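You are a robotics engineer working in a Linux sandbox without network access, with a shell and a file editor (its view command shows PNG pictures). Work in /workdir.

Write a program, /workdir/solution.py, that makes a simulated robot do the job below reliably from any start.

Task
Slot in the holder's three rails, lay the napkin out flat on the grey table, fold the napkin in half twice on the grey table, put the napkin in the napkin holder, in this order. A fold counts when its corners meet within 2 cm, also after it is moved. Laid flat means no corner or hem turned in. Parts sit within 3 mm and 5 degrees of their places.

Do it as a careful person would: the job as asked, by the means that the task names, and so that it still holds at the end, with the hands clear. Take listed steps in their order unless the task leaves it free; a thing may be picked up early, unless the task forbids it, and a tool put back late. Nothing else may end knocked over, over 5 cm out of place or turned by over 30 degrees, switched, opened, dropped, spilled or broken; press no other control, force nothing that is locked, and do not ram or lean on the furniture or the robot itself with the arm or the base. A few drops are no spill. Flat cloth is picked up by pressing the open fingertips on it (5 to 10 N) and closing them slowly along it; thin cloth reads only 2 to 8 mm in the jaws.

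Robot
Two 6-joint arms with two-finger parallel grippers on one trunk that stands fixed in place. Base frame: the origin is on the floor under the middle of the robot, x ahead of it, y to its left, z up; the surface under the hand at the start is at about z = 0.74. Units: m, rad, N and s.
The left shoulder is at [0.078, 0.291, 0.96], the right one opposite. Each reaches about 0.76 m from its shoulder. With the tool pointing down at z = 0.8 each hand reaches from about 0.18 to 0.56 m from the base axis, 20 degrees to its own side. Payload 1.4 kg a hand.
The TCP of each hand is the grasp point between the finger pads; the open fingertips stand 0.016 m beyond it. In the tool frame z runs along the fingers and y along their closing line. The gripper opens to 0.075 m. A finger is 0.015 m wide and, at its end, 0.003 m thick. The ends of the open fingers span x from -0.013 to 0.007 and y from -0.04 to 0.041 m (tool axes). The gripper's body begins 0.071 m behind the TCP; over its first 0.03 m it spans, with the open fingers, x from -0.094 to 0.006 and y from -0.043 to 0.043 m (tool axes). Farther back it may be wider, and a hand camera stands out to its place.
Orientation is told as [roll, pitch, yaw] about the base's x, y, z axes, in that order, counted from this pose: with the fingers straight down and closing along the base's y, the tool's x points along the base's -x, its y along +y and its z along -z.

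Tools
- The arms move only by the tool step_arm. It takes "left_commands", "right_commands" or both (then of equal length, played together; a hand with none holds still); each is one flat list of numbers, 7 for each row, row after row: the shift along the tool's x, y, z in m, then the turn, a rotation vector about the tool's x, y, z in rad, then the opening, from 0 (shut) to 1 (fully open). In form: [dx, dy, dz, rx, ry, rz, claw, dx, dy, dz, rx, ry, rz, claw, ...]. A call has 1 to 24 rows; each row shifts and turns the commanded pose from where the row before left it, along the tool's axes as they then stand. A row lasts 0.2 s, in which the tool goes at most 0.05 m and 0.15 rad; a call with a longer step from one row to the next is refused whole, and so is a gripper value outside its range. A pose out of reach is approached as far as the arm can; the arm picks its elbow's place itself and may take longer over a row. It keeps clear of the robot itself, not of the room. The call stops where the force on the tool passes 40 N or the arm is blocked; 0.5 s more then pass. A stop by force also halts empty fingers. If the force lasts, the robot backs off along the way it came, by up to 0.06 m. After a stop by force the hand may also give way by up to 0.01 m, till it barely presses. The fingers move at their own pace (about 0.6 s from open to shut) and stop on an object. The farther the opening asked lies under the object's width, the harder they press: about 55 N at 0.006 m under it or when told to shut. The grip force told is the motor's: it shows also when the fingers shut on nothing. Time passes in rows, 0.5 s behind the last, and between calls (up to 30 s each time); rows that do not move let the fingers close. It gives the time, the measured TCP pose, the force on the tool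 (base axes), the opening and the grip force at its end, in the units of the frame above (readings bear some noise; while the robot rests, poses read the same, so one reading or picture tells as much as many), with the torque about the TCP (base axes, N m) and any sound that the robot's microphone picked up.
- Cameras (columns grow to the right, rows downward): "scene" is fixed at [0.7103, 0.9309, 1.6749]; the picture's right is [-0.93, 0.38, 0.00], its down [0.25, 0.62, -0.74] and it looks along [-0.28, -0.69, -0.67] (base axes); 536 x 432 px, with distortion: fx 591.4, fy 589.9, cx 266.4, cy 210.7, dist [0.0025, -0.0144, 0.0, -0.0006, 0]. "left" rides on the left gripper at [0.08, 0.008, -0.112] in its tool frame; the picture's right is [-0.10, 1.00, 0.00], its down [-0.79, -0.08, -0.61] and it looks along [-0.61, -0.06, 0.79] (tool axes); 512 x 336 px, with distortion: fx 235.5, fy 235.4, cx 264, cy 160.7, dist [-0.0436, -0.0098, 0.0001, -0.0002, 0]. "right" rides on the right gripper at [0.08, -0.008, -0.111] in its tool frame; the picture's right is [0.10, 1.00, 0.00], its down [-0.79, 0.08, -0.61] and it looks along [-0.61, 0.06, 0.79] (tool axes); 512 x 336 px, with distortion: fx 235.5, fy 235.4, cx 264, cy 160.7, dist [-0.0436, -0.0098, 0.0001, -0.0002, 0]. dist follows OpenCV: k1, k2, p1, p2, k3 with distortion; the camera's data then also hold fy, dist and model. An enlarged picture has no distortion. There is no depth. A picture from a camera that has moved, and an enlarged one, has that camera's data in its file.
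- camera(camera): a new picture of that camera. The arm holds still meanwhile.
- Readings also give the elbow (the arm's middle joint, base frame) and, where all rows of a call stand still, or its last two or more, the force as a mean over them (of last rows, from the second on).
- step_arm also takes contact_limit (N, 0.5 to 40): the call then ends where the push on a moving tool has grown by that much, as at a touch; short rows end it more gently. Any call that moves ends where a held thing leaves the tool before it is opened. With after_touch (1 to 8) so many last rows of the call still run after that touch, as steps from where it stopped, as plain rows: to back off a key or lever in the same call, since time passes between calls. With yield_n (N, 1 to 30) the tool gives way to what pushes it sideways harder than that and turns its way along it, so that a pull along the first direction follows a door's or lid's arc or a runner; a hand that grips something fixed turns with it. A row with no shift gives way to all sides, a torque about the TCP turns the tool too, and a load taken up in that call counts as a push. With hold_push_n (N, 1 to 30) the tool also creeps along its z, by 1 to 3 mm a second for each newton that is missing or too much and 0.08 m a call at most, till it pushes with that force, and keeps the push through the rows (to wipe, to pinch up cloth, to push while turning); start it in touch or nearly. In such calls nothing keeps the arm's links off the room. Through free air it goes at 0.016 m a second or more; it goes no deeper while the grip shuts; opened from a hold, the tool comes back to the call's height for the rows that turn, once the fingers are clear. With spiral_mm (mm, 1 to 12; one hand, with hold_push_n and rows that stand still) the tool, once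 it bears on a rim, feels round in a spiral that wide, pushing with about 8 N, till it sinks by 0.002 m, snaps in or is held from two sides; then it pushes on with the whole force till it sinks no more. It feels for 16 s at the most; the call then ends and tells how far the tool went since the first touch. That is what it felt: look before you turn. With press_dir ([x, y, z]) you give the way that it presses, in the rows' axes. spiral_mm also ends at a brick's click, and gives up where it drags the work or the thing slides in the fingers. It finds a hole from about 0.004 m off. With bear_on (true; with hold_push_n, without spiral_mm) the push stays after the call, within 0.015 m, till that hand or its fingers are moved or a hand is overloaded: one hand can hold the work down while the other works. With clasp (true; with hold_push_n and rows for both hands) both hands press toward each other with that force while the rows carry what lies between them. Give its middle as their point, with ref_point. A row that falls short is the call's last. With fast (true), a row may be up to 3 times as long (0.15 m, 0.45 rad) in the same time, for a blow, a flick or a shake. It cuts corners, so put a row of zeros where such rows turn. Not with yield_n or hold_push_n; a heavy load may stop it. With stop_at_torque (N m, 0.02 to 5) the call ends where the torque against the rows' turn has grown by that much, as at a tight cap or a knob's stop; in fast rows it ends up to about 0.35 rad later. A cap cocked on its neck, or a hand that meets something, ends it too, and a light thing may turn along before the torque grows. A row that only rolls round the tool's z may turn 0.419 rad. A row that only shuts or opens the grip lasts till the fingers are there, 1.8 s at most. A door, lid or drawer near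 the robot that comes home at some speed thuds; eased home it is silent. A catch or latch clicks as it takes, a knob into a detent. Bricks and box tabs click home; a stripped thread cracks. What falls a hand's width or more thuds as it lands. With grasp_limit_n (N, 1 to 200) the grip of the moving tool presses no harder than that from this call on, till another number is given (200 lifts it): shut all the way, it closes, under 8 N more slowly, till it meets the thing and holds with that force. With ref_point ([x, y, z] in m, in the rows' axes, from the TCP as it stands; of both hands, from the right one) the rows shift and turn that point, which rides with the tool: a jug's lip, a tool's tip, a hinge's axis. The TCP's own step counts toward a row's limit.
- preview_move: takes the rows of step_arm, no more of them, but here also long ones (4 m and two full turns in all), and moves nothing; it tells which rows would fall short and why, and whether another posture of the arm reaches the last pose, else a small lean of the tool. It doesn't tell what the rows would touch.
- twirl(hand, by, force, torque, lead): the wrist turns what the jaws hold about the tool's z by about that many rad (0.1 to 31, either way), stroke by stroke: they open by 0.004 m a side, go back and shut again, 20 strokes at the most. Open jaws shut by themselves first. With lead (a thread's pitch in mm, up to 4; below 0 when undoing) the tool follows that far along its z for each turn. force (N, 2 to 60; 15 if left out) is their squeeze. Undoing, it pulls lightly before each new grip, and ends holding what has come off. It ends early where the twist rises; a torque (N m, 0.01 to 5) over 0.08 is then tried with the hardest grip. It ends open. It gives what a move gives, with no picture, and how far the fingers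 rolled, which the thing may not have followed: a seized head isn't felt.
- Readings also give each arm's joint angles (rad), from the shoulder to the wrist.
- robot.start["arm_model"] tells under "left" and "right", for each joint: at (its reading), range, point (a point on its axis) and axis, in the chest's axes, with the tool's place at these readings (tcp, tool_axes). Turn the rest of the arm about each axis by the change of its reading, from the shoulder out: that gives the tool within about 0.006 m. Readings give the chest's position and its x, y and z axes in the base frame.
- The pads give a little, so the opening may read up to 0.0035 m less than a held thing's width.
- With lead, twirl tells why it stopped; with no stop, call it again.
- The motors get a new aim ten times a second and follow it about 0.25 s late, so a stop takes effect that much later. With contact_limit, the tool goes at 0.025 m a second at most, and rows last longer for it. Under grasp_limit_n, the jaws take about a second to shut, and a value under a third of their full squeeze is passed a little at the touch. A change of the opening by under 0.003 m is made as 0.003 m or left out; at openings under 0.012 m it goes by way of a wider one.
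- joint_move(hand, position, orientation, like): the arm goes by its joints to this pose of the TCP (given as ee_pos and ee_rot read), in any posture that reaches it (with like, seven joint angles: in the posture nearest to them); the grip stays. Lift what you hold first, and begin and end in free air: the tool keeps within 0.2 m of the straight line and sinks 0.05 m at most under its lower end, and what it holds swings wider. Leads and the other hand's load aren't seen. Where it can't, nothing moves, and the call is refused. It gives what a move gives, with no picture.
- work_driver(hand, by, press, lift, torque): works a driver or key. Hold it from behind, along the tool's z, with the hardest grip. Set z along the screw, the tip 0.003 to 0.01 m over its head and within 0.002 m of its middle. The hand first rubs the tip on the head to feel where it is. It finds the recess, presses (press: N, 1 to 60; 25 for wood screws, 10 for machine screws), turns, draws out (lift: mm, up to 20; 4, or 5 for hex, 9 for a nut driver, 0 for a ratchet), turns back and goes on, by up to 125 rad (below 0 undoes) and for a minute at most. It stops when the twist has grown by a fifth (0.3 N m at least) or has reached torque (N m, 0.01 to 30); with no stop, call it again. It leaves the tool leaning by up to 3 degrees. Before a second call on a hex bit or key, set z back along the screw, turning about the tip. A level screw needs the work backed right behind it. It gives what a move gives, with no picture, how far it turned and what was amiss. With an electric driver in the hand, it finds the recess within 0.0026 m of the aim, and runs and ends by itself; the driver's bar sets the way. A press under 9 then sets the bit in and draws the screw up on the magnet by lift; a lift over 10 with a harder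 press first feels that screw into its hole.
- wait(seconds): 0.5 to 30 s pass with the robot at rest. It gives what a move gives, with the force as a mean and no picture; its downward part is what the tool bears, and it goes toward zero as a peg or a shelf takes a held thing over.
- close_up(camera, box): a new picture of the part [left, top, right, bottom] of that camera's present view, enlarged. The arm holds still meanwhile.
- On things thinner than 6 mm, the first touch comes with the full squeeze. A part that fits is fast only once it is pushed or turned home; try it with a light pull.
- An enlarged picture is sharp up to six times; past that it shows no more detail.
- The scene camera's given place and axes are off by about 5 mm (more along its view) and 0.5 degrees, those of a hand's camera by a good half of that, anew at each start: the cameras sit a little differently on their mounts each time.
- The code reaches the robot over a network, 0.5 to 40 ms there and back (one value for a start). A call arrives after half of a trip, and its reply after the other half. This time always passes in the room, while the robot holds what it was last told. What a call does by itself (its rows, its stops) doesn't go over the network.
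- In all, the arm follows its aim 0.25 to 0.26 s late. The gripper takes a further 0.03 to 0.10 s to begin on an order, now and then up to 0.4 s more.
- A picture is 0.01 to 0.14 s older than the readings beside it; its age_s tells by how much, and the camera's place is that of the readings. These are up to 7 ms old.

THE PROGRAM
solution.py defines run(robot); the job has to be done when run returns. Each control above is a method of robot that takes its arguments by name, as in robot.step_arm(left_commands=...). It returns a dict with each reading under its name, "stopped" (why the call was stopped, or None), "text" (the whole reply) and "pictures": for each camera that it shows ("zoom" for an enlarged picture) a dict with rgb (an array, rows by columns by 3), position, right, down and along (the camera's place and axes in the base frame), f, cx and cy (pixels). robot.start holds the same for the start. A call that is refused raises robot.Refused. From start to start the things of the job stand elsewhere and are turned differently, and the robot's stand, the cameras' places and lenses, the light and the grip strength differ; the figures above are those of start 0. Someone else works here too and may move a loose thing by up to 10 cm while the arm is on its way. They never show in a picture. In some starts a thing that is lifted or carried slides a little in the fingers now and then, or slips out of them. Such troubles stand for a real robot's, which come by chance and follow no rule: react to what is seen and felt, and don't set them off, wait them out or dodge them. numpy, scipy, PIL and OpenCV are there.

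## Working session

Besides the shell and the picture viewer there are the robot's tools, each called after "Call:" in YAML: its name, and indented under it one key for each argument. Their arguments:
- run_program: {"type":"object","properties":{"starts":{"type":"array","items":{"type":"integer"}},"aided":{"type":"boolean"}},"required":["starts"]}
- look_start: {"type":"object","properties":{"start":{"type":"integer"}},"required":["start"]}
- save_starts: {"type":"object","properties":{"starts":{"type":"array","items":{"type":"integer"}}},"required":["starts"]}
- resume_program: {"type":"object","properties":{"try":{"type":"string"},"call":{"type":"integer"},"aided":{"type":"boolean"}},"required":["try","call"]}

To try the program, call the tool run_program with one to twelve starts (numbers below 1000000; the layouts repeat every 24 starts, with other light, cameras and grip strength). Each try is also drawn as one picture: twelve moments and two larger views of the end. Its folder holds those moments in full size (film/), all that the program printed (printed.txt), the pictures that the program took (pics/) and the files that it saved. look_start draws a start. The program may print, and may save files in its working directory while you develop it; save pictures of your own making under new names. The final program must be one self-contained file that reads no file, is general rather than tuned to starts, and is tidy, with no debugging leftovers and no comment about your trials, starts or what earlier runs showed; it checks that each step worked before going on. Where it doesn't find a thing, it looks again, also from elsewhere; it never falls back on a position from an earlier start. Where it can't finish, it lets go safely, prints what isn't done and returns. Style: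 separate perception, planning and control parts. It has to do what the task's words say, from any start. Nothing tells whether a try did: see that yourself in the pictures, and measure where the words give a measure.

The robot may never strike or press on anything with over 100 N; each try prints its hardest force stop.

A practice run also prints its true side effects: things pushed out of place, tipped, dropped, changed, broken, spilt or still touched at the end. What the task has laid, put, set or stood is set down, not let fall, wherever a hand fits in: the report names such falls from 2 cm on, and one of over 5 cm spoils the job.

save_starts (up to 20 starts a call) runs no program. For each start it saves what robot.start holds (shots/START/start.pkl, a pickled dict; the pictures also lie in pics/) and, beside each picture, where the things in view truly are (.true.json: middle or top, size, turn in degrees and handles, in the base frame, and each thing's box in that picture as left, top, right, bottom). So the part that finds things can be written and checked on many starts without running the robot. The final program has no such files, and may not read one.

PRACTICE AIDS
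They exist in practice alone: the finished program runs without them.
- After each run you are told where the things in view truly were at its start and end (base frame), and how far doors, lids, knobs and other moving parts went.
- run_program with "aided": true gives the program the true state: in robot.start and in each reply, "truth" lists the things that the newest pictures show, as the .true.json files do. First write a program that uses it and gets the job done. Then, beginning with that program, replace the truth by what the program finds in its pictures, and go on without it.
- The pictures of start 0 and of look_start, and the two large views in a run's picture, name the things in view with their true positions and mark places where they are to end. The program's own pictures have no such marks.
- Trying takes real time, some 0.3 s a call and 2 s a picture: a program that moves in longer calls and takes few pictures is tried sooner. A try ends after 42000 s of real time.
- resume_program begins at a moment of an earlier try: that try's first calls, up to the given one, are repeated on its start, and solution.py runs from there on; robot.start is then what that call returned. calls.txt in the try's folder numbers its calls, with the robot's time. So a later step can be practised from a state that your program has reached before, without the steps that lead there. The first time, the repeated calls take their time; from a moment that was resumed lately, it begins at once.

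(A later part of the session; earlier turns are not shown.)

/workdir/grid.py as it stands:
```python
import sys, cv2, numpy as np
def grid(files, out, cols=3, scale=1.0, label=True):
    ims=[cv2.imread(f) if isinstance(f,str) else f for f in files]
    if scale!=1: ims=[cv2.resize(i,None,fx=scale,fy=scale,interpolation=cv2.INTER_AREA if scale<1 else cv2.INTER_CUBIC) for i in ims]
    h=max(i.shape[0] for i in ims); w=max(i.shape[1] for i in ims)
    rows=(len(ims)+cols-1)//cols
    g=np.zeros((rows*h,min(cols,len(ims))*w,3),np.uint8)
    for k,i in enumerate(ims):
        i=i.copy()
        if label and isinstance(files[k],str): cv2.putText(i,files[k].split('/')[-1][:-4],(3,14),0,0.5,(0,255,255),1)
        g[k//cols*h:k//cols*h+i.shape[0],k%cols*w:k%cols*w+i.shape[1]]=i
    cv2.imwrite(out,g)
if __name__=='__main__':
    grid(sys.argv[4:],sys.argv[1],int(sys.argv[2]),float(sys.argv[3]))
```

```bash
cd /workdir && cat parts/p72*.py; cat expc.py exp.py; cat fl.sh; cat ly.py
```

```text
# =============================================================================
# The job: handling cloth
# =============================================================================

def tilted(pose, angle):
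    """The pose with one finger lowered and the other raised."""
    return pose.turned(angle * unit(np.cross(pose.R[:, 1], UP)), pose @ FINGERTIP)


class ClothHands:
    """Pinches, lifts and lays the napkin."""

    PRESS = 8.0
    HOLDS = 0.0006

    def __init__(self, bench):
        self.bench, self.rig = bench, bench.rig

    def holding(self):
        return [arm for arm in self.bench.arms if arm.opening == 0 and arm.width > self.HOLDS]

    def touch_down(self, poses):
        """Lowers the fingertips from just over the table onto it. Gives the poses at the height where they stand."""
        for depth in (0.006, 0.014):
            down = {arm: Way(pose.shifted(-depth * UP)) for arm, pose in poses.items()
                    if depth < 0.01 or arm.miss[2] > -0.003}
            if down and not self.rig.move(down, speed=0.006, free=False):
                break
        for arm in poses:
            arm.stay()
        return {arm: tip_pose(arm.tip, pose.R) for arm, pose in poses.items()}

    def rock(self, standing, on_table=()):
        """Presses the standing fingertips down, and rocks them till both bear."""
        self.rig.move(*[{arm: Way(tilted(pose, 0.01 * part), push=-self.PRESS * UP) for arm, pose in standing.items()}
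                        for part in (1.0, 1.1, -1.0, -1.1, 0.0, 0.1)], speed=0.05, free=False)
        for arm in standing:
            log('  pressed', arm.name, ((arm.tip - standing[arm] @ FINGERTIP) * 1000).round(1), 'tilt %.1f' % np.degrees(arm.pose.R[2, 1]))  #DEV
            if arm in on_table:
                self.bench.calibration.add_touch(arm, TABLE_Z + 0.001)
            arm.stay()
            arm.lead[:3] = 0.0

    def pinch(self, poses, opening, on_table=(), within=np.inf):
        """Presses the open fingertips on the cloth, within so much of their places, and shuts them. Gives the arms that hold none."""
        rig = self.rig
        if not rig.move({arm: Way(pose.shifted(0.015 * UP), opening) for arm, pose in poses.items()}, speed=0.025, settle=0.002):
            self.withdraw(poses)
            return list(poses)
        standing = self.touch_down(poses)
        slips = {arm: at_height(standing[arm].p - pose.p, 0.0) for arm, pose in poses.items()}
        log('  slips', {a.name: (s @ poses[a].R[:, 1] * 1000).round(1) for a, s in slips.items()})  #DEV
        if any(abs(slips[arm] @ pose.R[:, 1]) > within for arm, pose in poses.items()):
            rig.move({arm: Way(arm.goal.shifted(0.012 * UP)) for arm in poses}, speed=0.012)
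            rig.move({arm: Way(pose.shifted(0.015 * UP - slips[arm])) for arm, pose in poses.items()}, speed=0.025, settle=0.002)
            standing = self.touch_down({arm: pose.shifted(-slips[arm]) for arm, pose in poses.items()})
            log('  slips', {a.name: ((standing[a].p - p.p) @ p.R[:, 1] * 1000).round(1) for a, p in poses.items()})  #DEV
        self.rock(standing, on_table)
        ends = {arm: arm.goal for arm in poses}
        for press in self.PRESS * np.array([0.9, 0.4, 0.1, -0.1]):
            done = rig.move({arm: Way(end, 0.0, -press * UP) for arm, end in ends.items()},
                            *[{arm: Way(push=-(press - less) * UP) for arm in poses} for less in (0.4, 0.8)],
                            speed=0.009, free=False)
            if done and all(arm.squeeze > 30 or arm.width < self.HOLDS for arm in poses):
                break
        rig.move({arm: Way(arm.goal.shifted(0.012 * UP)) for arm in poses}, speed=0.012)
        peep(rig, 'shut', poses)  #DEV
        log('  widths', {a.name: a.width for a in poses}, opening)  #DEV
        return [arm for arm in poses if arm not in self.holding()]

    def unpinch(self, arms, opening):
        """Undoes a pinch: the fingertips press the cloth flat again as they open."""
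        self.rig.move({arm: Way(arm.goal.shifted(-0.012 * UP), push=-4.0 * UP) for arm in arms},
                      {arm: Way(opening=opening, push=-4.2 * UP) for arm in arms}, speed=0.009, free=False)
        self.withdraw(arms)

    def withdraw(self, arms):
        for arm in arms:
            arm.stay()
        self.rig.move({arm: Way(arm.goal.shifted(0.015 * UP)) for arm in arms},
                      {arm: Way(backed_off(arm.goal.shifted(0.04 * UP), 0.04)) for arm in arms}, speed=0.025)

    def let_go(self, arms, opening=0.04):
        self.rig.move({arm: Way(arm.goal.shifted(0.001 * UP), opening) for arm in arms},
                      *[{arm: Way(arm.goal.shifted(rise * UP)) for arm in arms} for rise in (0.002, 0.004)], speed=0.025)
        self.withdraw(arms)

    def put_down(self):
        """Lowers what the hands still hold to the table, and lets go of it."""
        arms = self.holding()
        if arms:
            drop = min(arm.tip[2] - TABLE_Z - 0.01 - 0.02 * abs(arm.pose.R[2, 1]) for arm in arms)
            low = {arm: arm.goal.shifted(-drop * UP) for arm in arms}
            self.rig.move({arm: Way(pose) for arm, pose in low.items()}, speed=0.015, free=False)
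            self.rig.move({arm: Way(opening=0.04) for arm in arms}, {arm: Way(backed_off(arm.goal, 0.07)) for arm in arms}, speed=0.015, free=False)

    def bear_on(self, poses):
        self.rig.move({arm: Way(pose.shifted(0.015 * UP)) for arm, pose in poses.items()}, speed=0.025, settle=0.003)
        self.rock(self.touch_down(poses))

    def press_along(self, *strokes):
        """Presses the open fingertips on the cloth, and takes it along through strokes, each a list of poses for each arm.

        The hands go from one stroke to the next in turn, so that one of them always holds the cloth down."""
        for number, paths in enumerate(strokes):
            firsts = {arm: poses[0] for arm, poses in paths.items()}
            if number == 0:
                self.bench.travel({arm: hovering(pose) for arm, pose in firsts.items()}, 0.06)
                self.bear_on(firsts)
            else:
                for arm, pose in firsts.items():
                    self.rig.move({arm: Way(arm.goal.shifted(0.025 * UP))}, {arm: Way(pose.shifted(0.03 * UP))}, speed=0.025, free=False)
                    self.bear_on({arm: pose})
            slips = {arm: arm.tip - pose @ FINGERTIP for arm, pose in firsts.items()}
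            self.rig.move(*[{arm: Way(pose.shifted(slips[arm]), push=-6.0 * UP) for arm, pose in zip(paths, poses)}
                            for poses in list(zip(*paths.values()))[1:]], speed=0.012, free=False)
            if len(paths) > 1: zoom(self.rig, 'z-comb', [.37, -.13, .74], .25)  #DEV
            if len(strokes) > 1 and number == 0 and 'release' in DEV: self.withdraw(paths); self.rig.robot.wait(seconds=2); zoom(self.rig, 'z-comb-free', [.37, -.13, .74], .25)  #DEV
        self.withdraw(strokes[-1])

    def slide(self, spots, motion):
        """Slides the cloth by a motion, with one hand on one of these spots. Tells whether a hand could."""
        paths = plan_slide(self.bench.arms, spots, motion, self.bench.holder)
        log('SLIDE', paths and [(a.name, (p[0] @ FINGERTIP).round(3), (p[-1] @ FINGERTIP).round(3), round(motion.yaw, 2)) for a, p in paths.items()])  #DEV
        if paths:
            self.bench.rest([arm for arm in self.bench.arms if arm not in paths])
            self.press_along(paths)
        return bool(paths)

    @staticmethod
    def abreast(yaws, middle, across, span, tilt=0.0):
        """The leg that holds the hands so far apart about a middle; across points to the left hand.

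        tilt leans the fingers away from the robot. They lean toward each other as the span and the arms' reach need it."""
        leg = {}
        for arm, yaw in yaws.items():
            tip = middle + arm.side * span / 2 * across
            lean = np.clip(max(4 * (0.28 - span), 9 * (norm((tip - arm.chain.base)[:2]) - 0.485)), 0.0, 0.6)
            leg[arm] = Way(tip_pose(tip, rot(-tilt * across) @ tool_axes(yaw, -arm.side * lean * across)))
        return leg

    def stretch(self, yaws, middle, across, span, most):
        """Draws the hands apart till the cloth between them is taut. Gives that span."""
        left, right = self.rig.left, self.rig.right
        reached = (left.tip - right.tip) @ across
        while span < most and len(self.holding()) == 2:
            span, before = min(span + 0.015, most), reached
            self.rig.move(self.abreast(yaws, middle, across, span), speed=0.015, free=False)
            reached = (left.tip - right.tip) @ across
            log(f'  stretch {span:.3f} reached {reached:.3f}', left.width, right.width)  #DEV
            if reached < span - 0.014 or reached < min(span - 0.006, before + 0.008):
                return reached - 0.004
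        return span
def scoop_axes(psi,th,side): return tool_axes(psi+side*np.pi/2,th*direction(psi))
def low_pose(low,axes,opening):
    up=axes[:,1]*np.sign(axes[2,1]); return tip_pose(low+(opening/2+0.003)*up,axes)
def guarded(f):
    def run(robot):
        try: f(robot)
        except KeyboardInterrupt: log('watchdog')
        except Exception:
            import traceback; log('ERROR',traceback.format_exc())
    return run
import glob
def from_half(robot,run='104',which=0):
    f=sorted(glob.glob(f'/workdir/runs/{run}_start{start_number()}/ck_half_*.pkl'),key=lambda s:int(s.split('_')[-1][:-4]))[which]
    b,extra=restore(Bench,robot,f); DEV['limit']=700; DEV['judge']=lambda *a:True
    F=Folder(b); place=half_place(b.holder); c=F.crease=object.__new__(CreasePoses); left=b.rig.left
    c.end=place@flat_pose([0.0,-HALF_SIDE/2,0.0],np.pi/2)
    hs=[(c.end@Pose([c.BITE-.003,0,.012],rot([0,-t,0]))).inverse()@left.goal for t in np.arange(-4,12)*.1]
    c.holds={left:min(hs,key=lambda h:abs(h.R[2,1]))}
    return b,F,Sheet(place,HALVED)
def turn_hem(self, frames):
    rig, arms = self.rig, self.bench.arms
    turn = HemTurn(frames[rig.right], self.holds)
    speed, stations, reach = HemTurn.PATH[0]
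    rig.move(*[{arm: Way(turn.pose(arm, *station)) for arm in arms} for station in stations], speed=speed, free=False)
    for k,(dz,pitch) in enumerate(((0,.7),(-.012,.7),(.012,.7),(0,.7),(0,1.1))):
        st=(*stations[-1][:2],pitch)
        rig.move({rig.right:Way(turn.pose(rig.right,*st).shifted(dz*UP))},speed=.012,settle=.002); rig.robot.wait(seconds=1.5)
        f=turn.corners[rig.left]; zoom(rig,'z-p%d'%k,f@[-.11,-.08,.17],.17)
        log('HEM',k,(f.inverse() @ np.array([*corners_true(), rig.left.tip, rig.right.tip]) * 1000).round().astype(int).tolist()); DEV['tag']='p%d'%k; rig.look('right'); rig.look('left')
Folder.turn_hem=turn_hem
@guarded
def run(robot):
    b,F,s=from_half(robot)
    s=F.quarter(s)
for r in runs/$1; do echo $r; grep -E "^HEM|hem across|  lower|  depth|  drawn|  hems (left|right)|ERROR|Error|UNREACH|TEXT" $r/log.txt | cut -c1-170; done; python ly.py "$1"
import sys,glob,re,ast,numpy as np
# per stage: layers 2,3,4 (bottom to top of the quarter) relative to layer 1, in the sheet frame
for g in sys.argv[1:]:
  for d in sorted(glob.glob('runs/'+g)):
    o=None; out=[]; n4=0; laid=0
    LL=open(d+'/log.txt').readlines()
    for i,l in enumerate(LL):
        if l.startswith('SHEET') and o is not None: m=re.findall(r'\[([^\]]*)\]',l); out.append('{'+'x'.join(m[1].replace('.','').split())+' r'+m[2].split()[0][:-1]+'}') if m[2].split() else 0
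        if l.startswith(('  scooped','  far')): out.append(' '.join(l.split()))
        if l.startswith(('ERROR','HALT','Traceback')): out.append(l[:80])
        if not l.startswith('NAPKIN'): continue
        nx=[x for x in LL[i:i+4] if x.startswith('SHEET')]; qy=float(nx[0].split(']')[1].split()[0]) if nx else -1.53
        tag=l.split()[1]; c=np.array(ast.literal_eval(l[l.index('[['):l.index(']]')+2]))[:,:2].astype(float)
        def fr(y): return c[o]@np.array([[np.cos(y),-np.sin(y)],[np.sin(y),np.cos(y)]])
        f=lambda v:','.join(str(int(round(x))) for x in v)
        mx=int(np.linalg.norm(c[:,None]-c[None],axis=-1).max())
        if tag=='z-pinched':
            far=np.argsort(c[:,1])[:2]; near=np.argsort(c[:,1])[2:]; far=far[np.argsort(c[far,0])]; near=near[np.argsort(c[near,0])]; o=[far[0],far[1],near[1],near[0]]; n4=laid=0
            out.append('\n  pinch L%d R%d'%(np.linalg.norm(c[o[2]]-c[o[3]]),np.linalg.norm(c[o[0]]-c[o[1]])))
        elif o is None: continue
        elif tag in('z-before','z-ready','z-mid','check2') or tag=='z-laid' and not laid: p=fr(-.55); out.append(f'{tag[2:]} F{f(p[1]-p[0])} N{f(p[2]-p[3])}'); laid=1
        elif tag in('check4','under','z-tow','z-shut'):
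            p=(fr(np.pi-.3 if not n4 else qy)*[1,-1])[[1,0,3,2]]; out.append(('\n    ' if tag in('check4',) and not n4 else '')+f'{tag} '+' '.join(f(q-p[0]) for q in p[1:])+f' ={mx}'); n4+=1
    print(d[5:],' | '.join(out))
```

```bash
cd /workdir && cat parts/p20*.py parts/p30*.py; cat ed.py; cat lib.py | head -60; cat sv.py
```

```text
# =============================================================================
# Perception: pictures and colours
# =============================================================================

class View:
    """A picture with its camera model. grey is the table's colour in that camera."""

    def __init__(self, picture, grey=None):
        self.rgb = picture["rgb"]
        axes = np.array([picture["right"], picture["down"], picture["along"]], float).T
        self.pose = Pose(picture["position"], Rotation.from_matrix(axes).as_matrix())
        self.focal = np.array([picture["f"], picture.get("fy", picture["f"])], float)
        self.centre = np.array([picture["cx"], picture["cy"]], float)
        self.dist = np.array(picture.get("dist", np.zeros(5)), float)
        self.size = np.array(self.rgb.shape[1::-1])
        level = max(np.percentile(self.rgb[..., 1], 75), 1.0) if grey is None else np.exp(grey[2])
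        logs = np.log(cv2.GaussianBlur(self.rgb.astype(np.float32), (0, 0), 0.6 if level > 80 else 0.9) + np.float32(0.05 * level))
        red, blue = logs[..., 0] - logs[..., 1], logs[..., 2] - logs[..., 1]
        self.light = logs[..., 1]
        self.grey = self.table_colour(red, blue) if grey is None else grey
        self.red, self.blue = red - np.float32(self.grey[0]), blue - np.float32(self.grey[1])
        self.light = self.light - np.float32(self.grey[2])
        self.hidden = np.zeros(self.light.shape, bool)

    def mark_fingers(self, tool, width):
        """Marks what the gripper that carries the camera hides."""
        parts = [[[0.018, y, z] for y in np.linspace(-0.052, 0.052, 5) for z in (-0.067, -0.1)]]
        parts += [[[x, side * (width / 2 + y), z] for x, y, z in FINGER_SHAPE] for side in (-1, 1)]
        self.mark_hulls(tool, [parts[0], parts[1] + parts[2]] if width < 0.02 else parts, 0.022)

    def mark_hulls(self, frame, parts, margin):
        """Marks what the hulls of these sets of points in a frame hide, and margin rad round them."""
        mask = np.zeros(self.light.shape, np.uint8)
        for part in parts:
            cv2.fillConvexPoly(mask, cv2.convexHull(self.project(frame @ part).astype(np.int32)), 1)
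        width = 2 * int(margin * self.focal[0]) + 1
        self.hidden |= cv2.dilate(mask, cv2.getStructuringElement(cv2.MORPH_ELLIPSE, (width, width))) > 0

    def mark_balls(self, balls):
        """Marks what balls, rows of x, y, z and radius, may hide."""
        mask = self.hidden.astype(np.uint8)
        for centre, radius in zip(balls[:, :3], balls[:, 3] + 0.018):
            depth = (centre - self.pose.p) @ self.pose.R[:, 2]
            if depth > 0.5 * norm(centre - self.pose.p):
                cv2.circle(mask, tuple(int(v) for v in self.project(centre)), int(self.focal[0] * radius / depth), 1, -1)
        self.hidden = mask > 0

    def table_colour(self, red, blue):
        """The commonest colour where the table in front of the robot must lie."""
        x, y = np.meshgrid(np.linspace(0.28, 0.72, 45), np.linspace(-0.55, 0.55, 110))
        pixels = self.project(np.c_[x.ravel(), y.ravel(), np.full(x.size, TABLE_Z)])
        u, v = np.round(pixels[self.shows(pixels)]).astype(int).T
        colours = np.c_[red[v, u], blue[v, u], self.light[v, u]]
        bright = np.percentile(self.light, 75)
        colours = colours[(np.abs(colours[:, :2]).max(axis=1) < 0.25) & (colours[:, 2] > bright - 0.5)
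                          & (self.rgb[v, u].max(axis=1) < 245)]
        if len(colours) < 20:
            return np.array([0.0, 0.0, bright])
        trials = colours[::max(1, len(colours) // 150)]
        near = np.abs(trials[:, None, :2] - colours[None, :, :2]).max(axis=2) < 0.02
        return np.median(colours[near[near.sum(axis=1).argmax()]], axis=0)

    def placed(self, pose):
        """The same picture, taken to be seen from another camera pose."""
        other = copy.copy(self)
        other.pose = pose
        return other

    def project(self, points):
        local = (np.asarray(points, float) - self.pose.p) @ self.pose.R
        x, y = (local[..., i] / np.maximum(local[..., 2], 1e-4) for i in (0, 1))
        k1, k2, p1, p2 = self.dist[:4]
        r2 = np.minimum(x * x + y * y, 2.2)
        scale = 1 + k1 * r2 + k2 * r2 * r2
        bent = np.stack([x * scale + 2 * p1 * x * y + p2 * (r2 + 2 * x * x),
                         y * scale + 2 * p2 * x * y + p1 * (r2 + 2 * y * y)], axis=-1)
        return np.clip(bent * self.focal + self.centre, -1e4, 1e4)

    def rays(self, pixels):
        bent = (np.asarray(pixels, float) - self.centre) / self.focal
        straight = bent
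        for _ in range(6):
            r2 = (straight ** 2).sum(axis=-1, keepdims=True)
            straight = bent / (1 + self.dist[0] * r2 + self.dist[1] * r2 * r2)
        return np.concatenate([straight, np.ones_like(straight[..., :1])], axis=-1) @ self.pose.R.T

    def on_level(self, pixels, z):
        rays = self.rays(pixels)
        return self.pose.p + rays * ((z - self.pose.p[2]) / np.minimum(rays[..., 2:], -1e-3))

    def shows(self, pixels, margin=1):
        return ((pixels >= margin) & (pixels <= self.size - 1 - margin)).all(axis=-1)

    def sample(self, image, pixels):
        """Values of an image of this view at the pixels; 0 outside."""
        pixels = np.asarray(pixels, np.float32)
        grid = pixels if pixels.ndim == 3 else pixels.reshape(-1, 1, 2)
        values = cv2.remap(image.astype(np.float32, copy=False), grid, None, cv2.INTER_LINEAR)
        return values.reshape(pixels.shape[:-1])

    @property
    def purple(self):
        return np.minimum(self.red, self.blue * 1.3)

    @property
    def gold(self):
        return np.maximum(-self.blue - 0.5 * np.maximum(self.red, 0), 0) * (self.red > -0.08)

    @property
    def brass(self):
        """High on a rail's top, whether that shows gold or glares white."""
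        return self.gold + self.light

    @property
    def glitter(self):
        return cv2.GaussianBlur(np.abs(self.light - cv2.GaussianBlur(self.light, (0, 0), 1.6)), (0, 0), 1.2)

    @property
    def copper(self):
        return np.clip(self.red, -0.05, 0.3) * (self.blue < 0.1) * (self.blue > -0.4) * np.minimum(np.exp(self.light + 0.7), 1)


class Chart:
    """A level grid over the table: rows along x, columns along y."""

    def __init__(self, low, high, cell):
        self.low, self.cell = np.array(low[:2], float), cell
        self.shape = tuple(np.ceil((np.array(high[:2]) - self.low) / cell).astype(int) + 1)

    def points(self, z):
        return self.point(np.moveaxis(np.indices(self.shape), 0, -1), z)

    def point(self, index, z):
        xy = self.low + self.cell * np.asarray(index, float)
        return np.concatenate([xy, np.full_like(xy[..., :1], z)], axis=-1)

    def index(self, points):
        return (np.asarray(points, float)[..., :2] - self.low) / self.cell

    def draw(self, view, image, z):
        return view.sample(image, view.project(self.points(z)))


def find_steps(view, image, points, along, toward, reach, least):
    """Looks across model edges for the image's rise in the direction toward.

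    Gives the pixels found, the edges' normals in the picture, and which of them count."""
    pixels = view.project(points)
    tangent = view.project(points + 1e-3 * along) - pixels
    tangent /= np.maximum(np.linalg.norm(tangent, axis=1, keepdims=True), 1e-9)
    normal = tangent[:, ::-1] * [1, -1]
    normal *= np.where(((view.project(points + 1e-3 * toward) - pixels) * normal).sum(axis=1) < 0, -1, 1)[:, None]
    offsets = np.arange(-reach - 3, reach + 3.01, 0.5)
    lines = pixels[:, None] + offsets[None, :, None] * normal[:, None]
    profile = sum(view.sample(image, lines + side * tangent[:, None]) for side in (-1.5, 0, 1.5)) / 3
    rise = ndimage.gaussian_filter1d(profile, 2.0, axis=1, order=1)[:, 5:-5] * 6
    best = (rise * (1 - 0.3 * (offsets[5:-5] / (reach + 1)) ** 2))[:, 1:-1].argmax(axis=1) + 1
    before, peak, after = (rise[np.arange(len(best)), best + i] for i in (-1, 0, 1))
    fine = np.clip(0.5 * (before - after) / np.minimum(before - 2 * peak + after, -1e-6), -1, 1)
    found = pixels + (offsets[5:-5][best] + 0.5 * fine)[:, None] * normal
    return found, normal, view.shows(found, 4) & view.shows(pixels, 4) & (peak > least)


def fit_edges(view, frame, points, found, normal, guess, slack, pivot, scale):
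    """Moves a frame so that its points fall on the edges found.

    slack tells how far it may well be from the guess (shift, then turn about the pivot).
    Gives the frame, the errors in pixels and the fit's covariance for errors of one pixel."""
    def pose_of(v):
        return guess.turned(v[3:], pivot).shifted(v[:3])

    def misfit(v):
        return ((view.project(pose_of(v) @ points) - found) * normal).sum(axis=1)

    turn = rotvec(frame.R @ guess.R.T)
    v = np.r_[frame.p - guess.turned(turn, pivot).p, turn]
    for _ in range(6):
        errors = misfit(v)
        slopes = np.array([(misfit(v + 1e-5 * axis) - errors) / 1e-5 for axis in np.eye(6)]).T
        weights = 1 / (1 + (errors / scale) ** 2) ** 2 / max(scale, 1.0) ** 2
        normal_matrix = slopes.T @ (weights[:, None] * slopes) + np.diag(1 / np.square(slack))
        v = v - np.linalg.solve(normal_matrix, slopes.T @ (weights * errors) + v / np.square(slack))
    return pose_of(v), misfit(v), np.linalg.inv(normal_matrix)


# =============================================================================
# Perception: the napkin
# =============================================================================

TABLE_CHART = Chart((0.1, -0.75), (0.9, 0.5), 0.002)


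class Corner:
    """A tip of the napkin's outline. flaw is small where it looks like one of its own corners, lying flat."""

    def __init__(self, point, inward, hems, flaw):
        self.point, self.inward, self.hems, self.flaw = point, inward, hems, flaw


class Sight:
    """What one picture shows of purple cloth, drawn on the table's plan."""

    def __init__(self, view, z=TABLE_Z + 0.001):
        self.view, self.z = view, z
        points = TABLE_CHART.points(z)
        pixels = view.project(points)
        ahead = (points - view.pose.p) @ view.pose.R[:, 2] > 0.6 * np.linalg.norm(points - view.pose.p, axis=-1)
        self.known = ahead & view.shows(pixels, 2) & (view.sample(view.hidden, pixels) == 0)
        self.distance = np.where(self.known, np.linalg.norm(points - view.pose.p, axis=-1), np.inf)
        self.purple = view.sample(view.purple, pixels) * self.known
        self.light = view.sample(view.light, pixels)
        strong = self.purple[self.purple > 0.18]
        self.level = 0.5 * np.median(strong) if strong.size else 0.18
        self.cloth = ndimage.binary_fill_holes(ndimage.binary_opening(self.purple > self.level, np.ones((2, 2))))

    @property
    def rim(self):
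        return self.cloth & ndimage.binary_dilation(self.known & ~self.cloth)

    def outline(self, region):
        """Points 1.5 mm apart round the cloth that lies in the region, and which of them are truly seen."""
        labels = ndimage.label(self.cloth)[0]
        counts = np.bincount(labels[region & self.cloth], minlength=1)
        if counts.max() < 100:
            return np.zeros((0, 3)), np.zeros(0, bool)
        piece = labels == counts.argmax()
        near = ndimage.binary_dilation(piece, iterations=2)
        shade = np.where(ndimage.binary_erosion(piece), 2 * self.level, self.purple * near).astype(np.float32)
        fine = cv2.resize(shade, None, fx=3, fy=3, interpolation=cv2.INTER_LINEAR) > self.level
        ring = max(cv2.findContours(fine.astype(np.uint8), cv2.RETR_EXTERNAL, cv2.CHAIN_APPROX_NONE)[0], key=len)
        ring = ndimage.gaussian_filter1d((ring[:, 0, ::-1] - 1) / 3, 2, axis=0, mode="wrap")
        if cv2.contourArea(ring.astype(np.float32), True) < 0:
            ring = ring[::-1]
        run = np.r_[0, np.cumsum(np.linalg.norm(np.diff(ring, axis=0), axis=1))] * TABLE_CHART.cell
        ring = np.stack([np.interp(np.arange(0, run[-1], 0.0015), run, ring[:, i]) for i in (0, 1)], axis=1)
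        seen = ndimage.binary_erosion(self.known, iterations=2)[tuple(np.round(ring).astype(int).T)]
        return TABLE_CHART.point(ring, self.z), seen

    def corners(self, region):
        points, seen = self.outline(region)
        if len(points) < 60:
            return []
        back, on = np.roll(points, 13, axis=0) - points, np.roll(points, -13, axis=0) - points
        angles = np.arctan2(np.cross(on, back)[:, 2], (on * back).sum(axis=1)) % (2 * np.pi)
        tips = (angles == ndimage.minimum_filter1d(angles, 17, mode="wrap")) & (angles < np.radians(152))
        return [self.corner_at(points, i) for i in np.flatnonzero(tips)
                if seen.take(np.arange(i - 12, i + 13), mode="wrap").all()]

    def corner_at(self, points, index):
        """Fits the two hems that meet at this point of the outline."""
        hems, wobble = [], 0.0
        for sign in (1, -1):
            hem = points.take(index + sign * np.arange(3, 19), axis=0, mode="wrap")
            _, spread, axes = np.linalg.svd(hem - hem.mean(axis=0))
            hems.append((hem.mean(axis=0), axes[0] * np.sign(axes[0] @ (hem[-1] - hem[0]))))
            wobble += spread[1] / 4
        (first, one), (second, two) = hems
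        angle, inward = np.arccos(np.clip(one @ two, -1, 1)), unit(one + two)
        meet = first + one * np.linalg.lstsq(np.c_[one, -two], second - first, rcond=None)[0][0]
        blunt = norm(meet - points[index])
        point = meet if blunt < 0.005 else points[index]
        wedge = np.array([point + a * one + b * two for a in np.linspace(0.005, 0.03, 7) for b in np.linspace(0.005, 0.03, 7)])
        shading = ndimage.map_coordinates(self.light, TABLE_CHART.index(wedge).T, order=1).std()
        flaws = np.array([(angle - np.pi / 2) / 0.2, wobble / 0.001, blunt / 0.003, shading / 0.06])
        corner = Corner(point, inward, (one, two), norm(flaws))
        corner.flaws = flaws  #DEV
        return corner


class Napkin:
    """The napkin as several pictures show it together. found is False if none does."""

    def __init__(self, sights, keep_out=None):
        self.sights = sights
        nearest = np.argmin([sight.distance for sight in sights], axis=0)
        known = np.any([sight.known for sight in sights], axis=0)
        cloth = np.take_along_axis(np.array([sight.cloth for sight in sights]), nearest[None], axis=0)[0]
        labels = ndimage.label(cloth if keep_out is None else cloth & ~keep_out)[0]
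        counts = np.bincount(labels[labels > 0], minlength=1)
        self.found = counts.max() * TABLE_CHART.cell ** 2 > 0.004
        if not self.found:
            return
        self.mask = ndimage.binary_fill_holes(labels == counts.argmax())
        self.points = TABLE_CHART.point(np.argwhere(self.mask), TABLE_Z)
        self.centre, self.area = self.points.mean(axis=0), len(self.points) * TABLE_CHART.cell ** 2
        self.unseen = TABLE_CHART.point(np.argwhere(ndimage.binary_dilation(self.mask, iterations=6) & ~known & ~self.mask),
                                        TABLE_Z)
        self.corners = []
        for corner in sorted((c for sight in sights for c in sight.corners(self.mask)), key=lambda c: c.flaw):
            if all(norm(corner.point - other.point) > 0.025 for other in self.corners):
                self.corners.append(corner)

    def spots(self, toward):
        """Places where both open fingers stand well on the cloth, those ahead of its middle in this direction first."""
        depth = ndimage.distance_transform_edt(self.mask)[self.mask] * TABLE_CHART.cell
        inside = self.points[depth >= min(0.04, depth.max())]
        front = ((inside - self.centre) @ toward).max()
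        return [inside[np.linalg.norm(inside - self.centre - part * front * toward, axis=1).argmin()] for part in (1.0, 0.7, 0.4, 0.0)]
import glob
def sub(p,a,b,n=1):
    p=glob.glob(f'/workdir/parts/{p}*.py')[0] if not p.endswith('.py') else p
    s=open(p).read(); assert s.count(a)>=1,(p,a); assert n==0 or s.count(a)==n,(p,a,s.count(a)); open(p,'w').write(s.replace(a,b))
def cut(p,a,b,new=''):
    """replace from marker a up to (not including) marker b (None = end of file)"""
    p=glob.glob(f'/workdir/parts/{p}*.py')[0] if not p.endswith('.py') else p
    s=open(p).read(); i=s.index(a); j=len(s) if b is None else s.index(b,i+1); open(p,'w').write(s[:i]+new+s[j:])
import glob,pickle,json,sys,time,os
src=''.join(open(f).read() for f in sorted(glob.glob('/workdir/parts/p[0-9]*.py')))
exec(compile(src,'all_parts','exec'))
from grid import grid
np.set_printoptions(precision=4, suppress=True, linewidth=170)
def big(v,s=1): return cv2.resize(v.rgb[...,::-1].copy(),None,fx=s,fy=s,interpolation=cv2.INTER_CUBIC)
def dots(im,P,col,s=1,r=1):
    for p in np.reshape(P,(-1,2)): cv2.circle(im,tuple((((p+.5)*s-.5)*16).astype(int)),int(r*16),col,-1,cv2.LINE_AA,4)
def text(im,t,y=14): cv2.putText(im,t,(3,y),0,0.5,(0,0,0),3); cv2.putText(im,t,(3,y),0,0.5,(0,255,255),1)
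def load(f):
    d=pickle.load(open(f,'rb')); d['pic']['rgb']=cv2.imdecode(d['pic']['rgb'],1)[...,::-1].copy(); d['view']=View(d['pic'],d['grey']); d['file']=f
    d['pose']={h:Pose(d['r'][h+'_ee_pos'],Rotation.from_euler('xyz',d['r'][h+'_ee_rot']).as_matrix()@FINGERS_DOWN) for h in HANDS}
    if 'cal' in d: d['view'].pose=Pose(*d['cal']); d['pose']={h:Pose(*d['tools'][h]) for h in HANDS}
    if d['cam']!='scene': d['view'].mark_fingers(d['pose'][d['cam']],d['r'][d['cam']+'_gripper_width'])
    if 'fingers' in d: d['view'].hidden=np.unpackbits(d['fingers']).reshape(d['view'].light.shape)>0
    return d
def recs(run): return [load(f) for f in sorted(glob.glob(f'/workdir/runs/{run}/rec/*.pkl'))]
def shot(k):
    return pickle.load(open(f'/workdir/shots/{k}/start.pkl','rb')), json.load(open(f'/workdir/shots/{k}/pics/000_scene.true.json'))['things']
# python sv.py run cam tagprefix cols scale [crop l,t,r,b] [slice]
from lib import *
import re
ims=[]; os.system('rm -f view/a.png')
for run in sum([sorted(glob.glob('runs/'+g)) for g in sys.argv[1].split(',')],[]):
  for cam in sys.argv[2].split(','):
    L=[m for m in re.findall(r'  pic (\d+) (\w+) (\S+)',open(run+'/log.txt').read()) if m[1]==cam and any(m[2].startswith(t) for t in sys.argv[3].split(','))]
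    for n,c,t in eval('L[%s]'%(sys.argv[7] if len(sys.argv)>7 else ':')):
        d=pickle.load(open(f'{run}/rec/{int(n):03d}.pkl','rb')); im=cv2.imdecode(d['pic']['rgb'],1); sc=float(sys.argv[5])
        if c=='scene': im=cv2.resize(im,(512,412))[38:374]
        if len(sys.argv)>6 and sys.argv[6]!='-': l,t0,r,bm=eval(sys.argv[6]); im=im[t0:bm,l:r]
        im=cv2.resize(im,None,fx=sc,fy=sc,interpolation=cv2.INTER_AREA if sc<1 else cv2.INTER_CUBIC); text(im,f"{run.split('start')[-1]}:{n} {t}"); ims.append(im)
grid(ims,'view/a.png',int(sys.argv[4])); print(len(ims))
```

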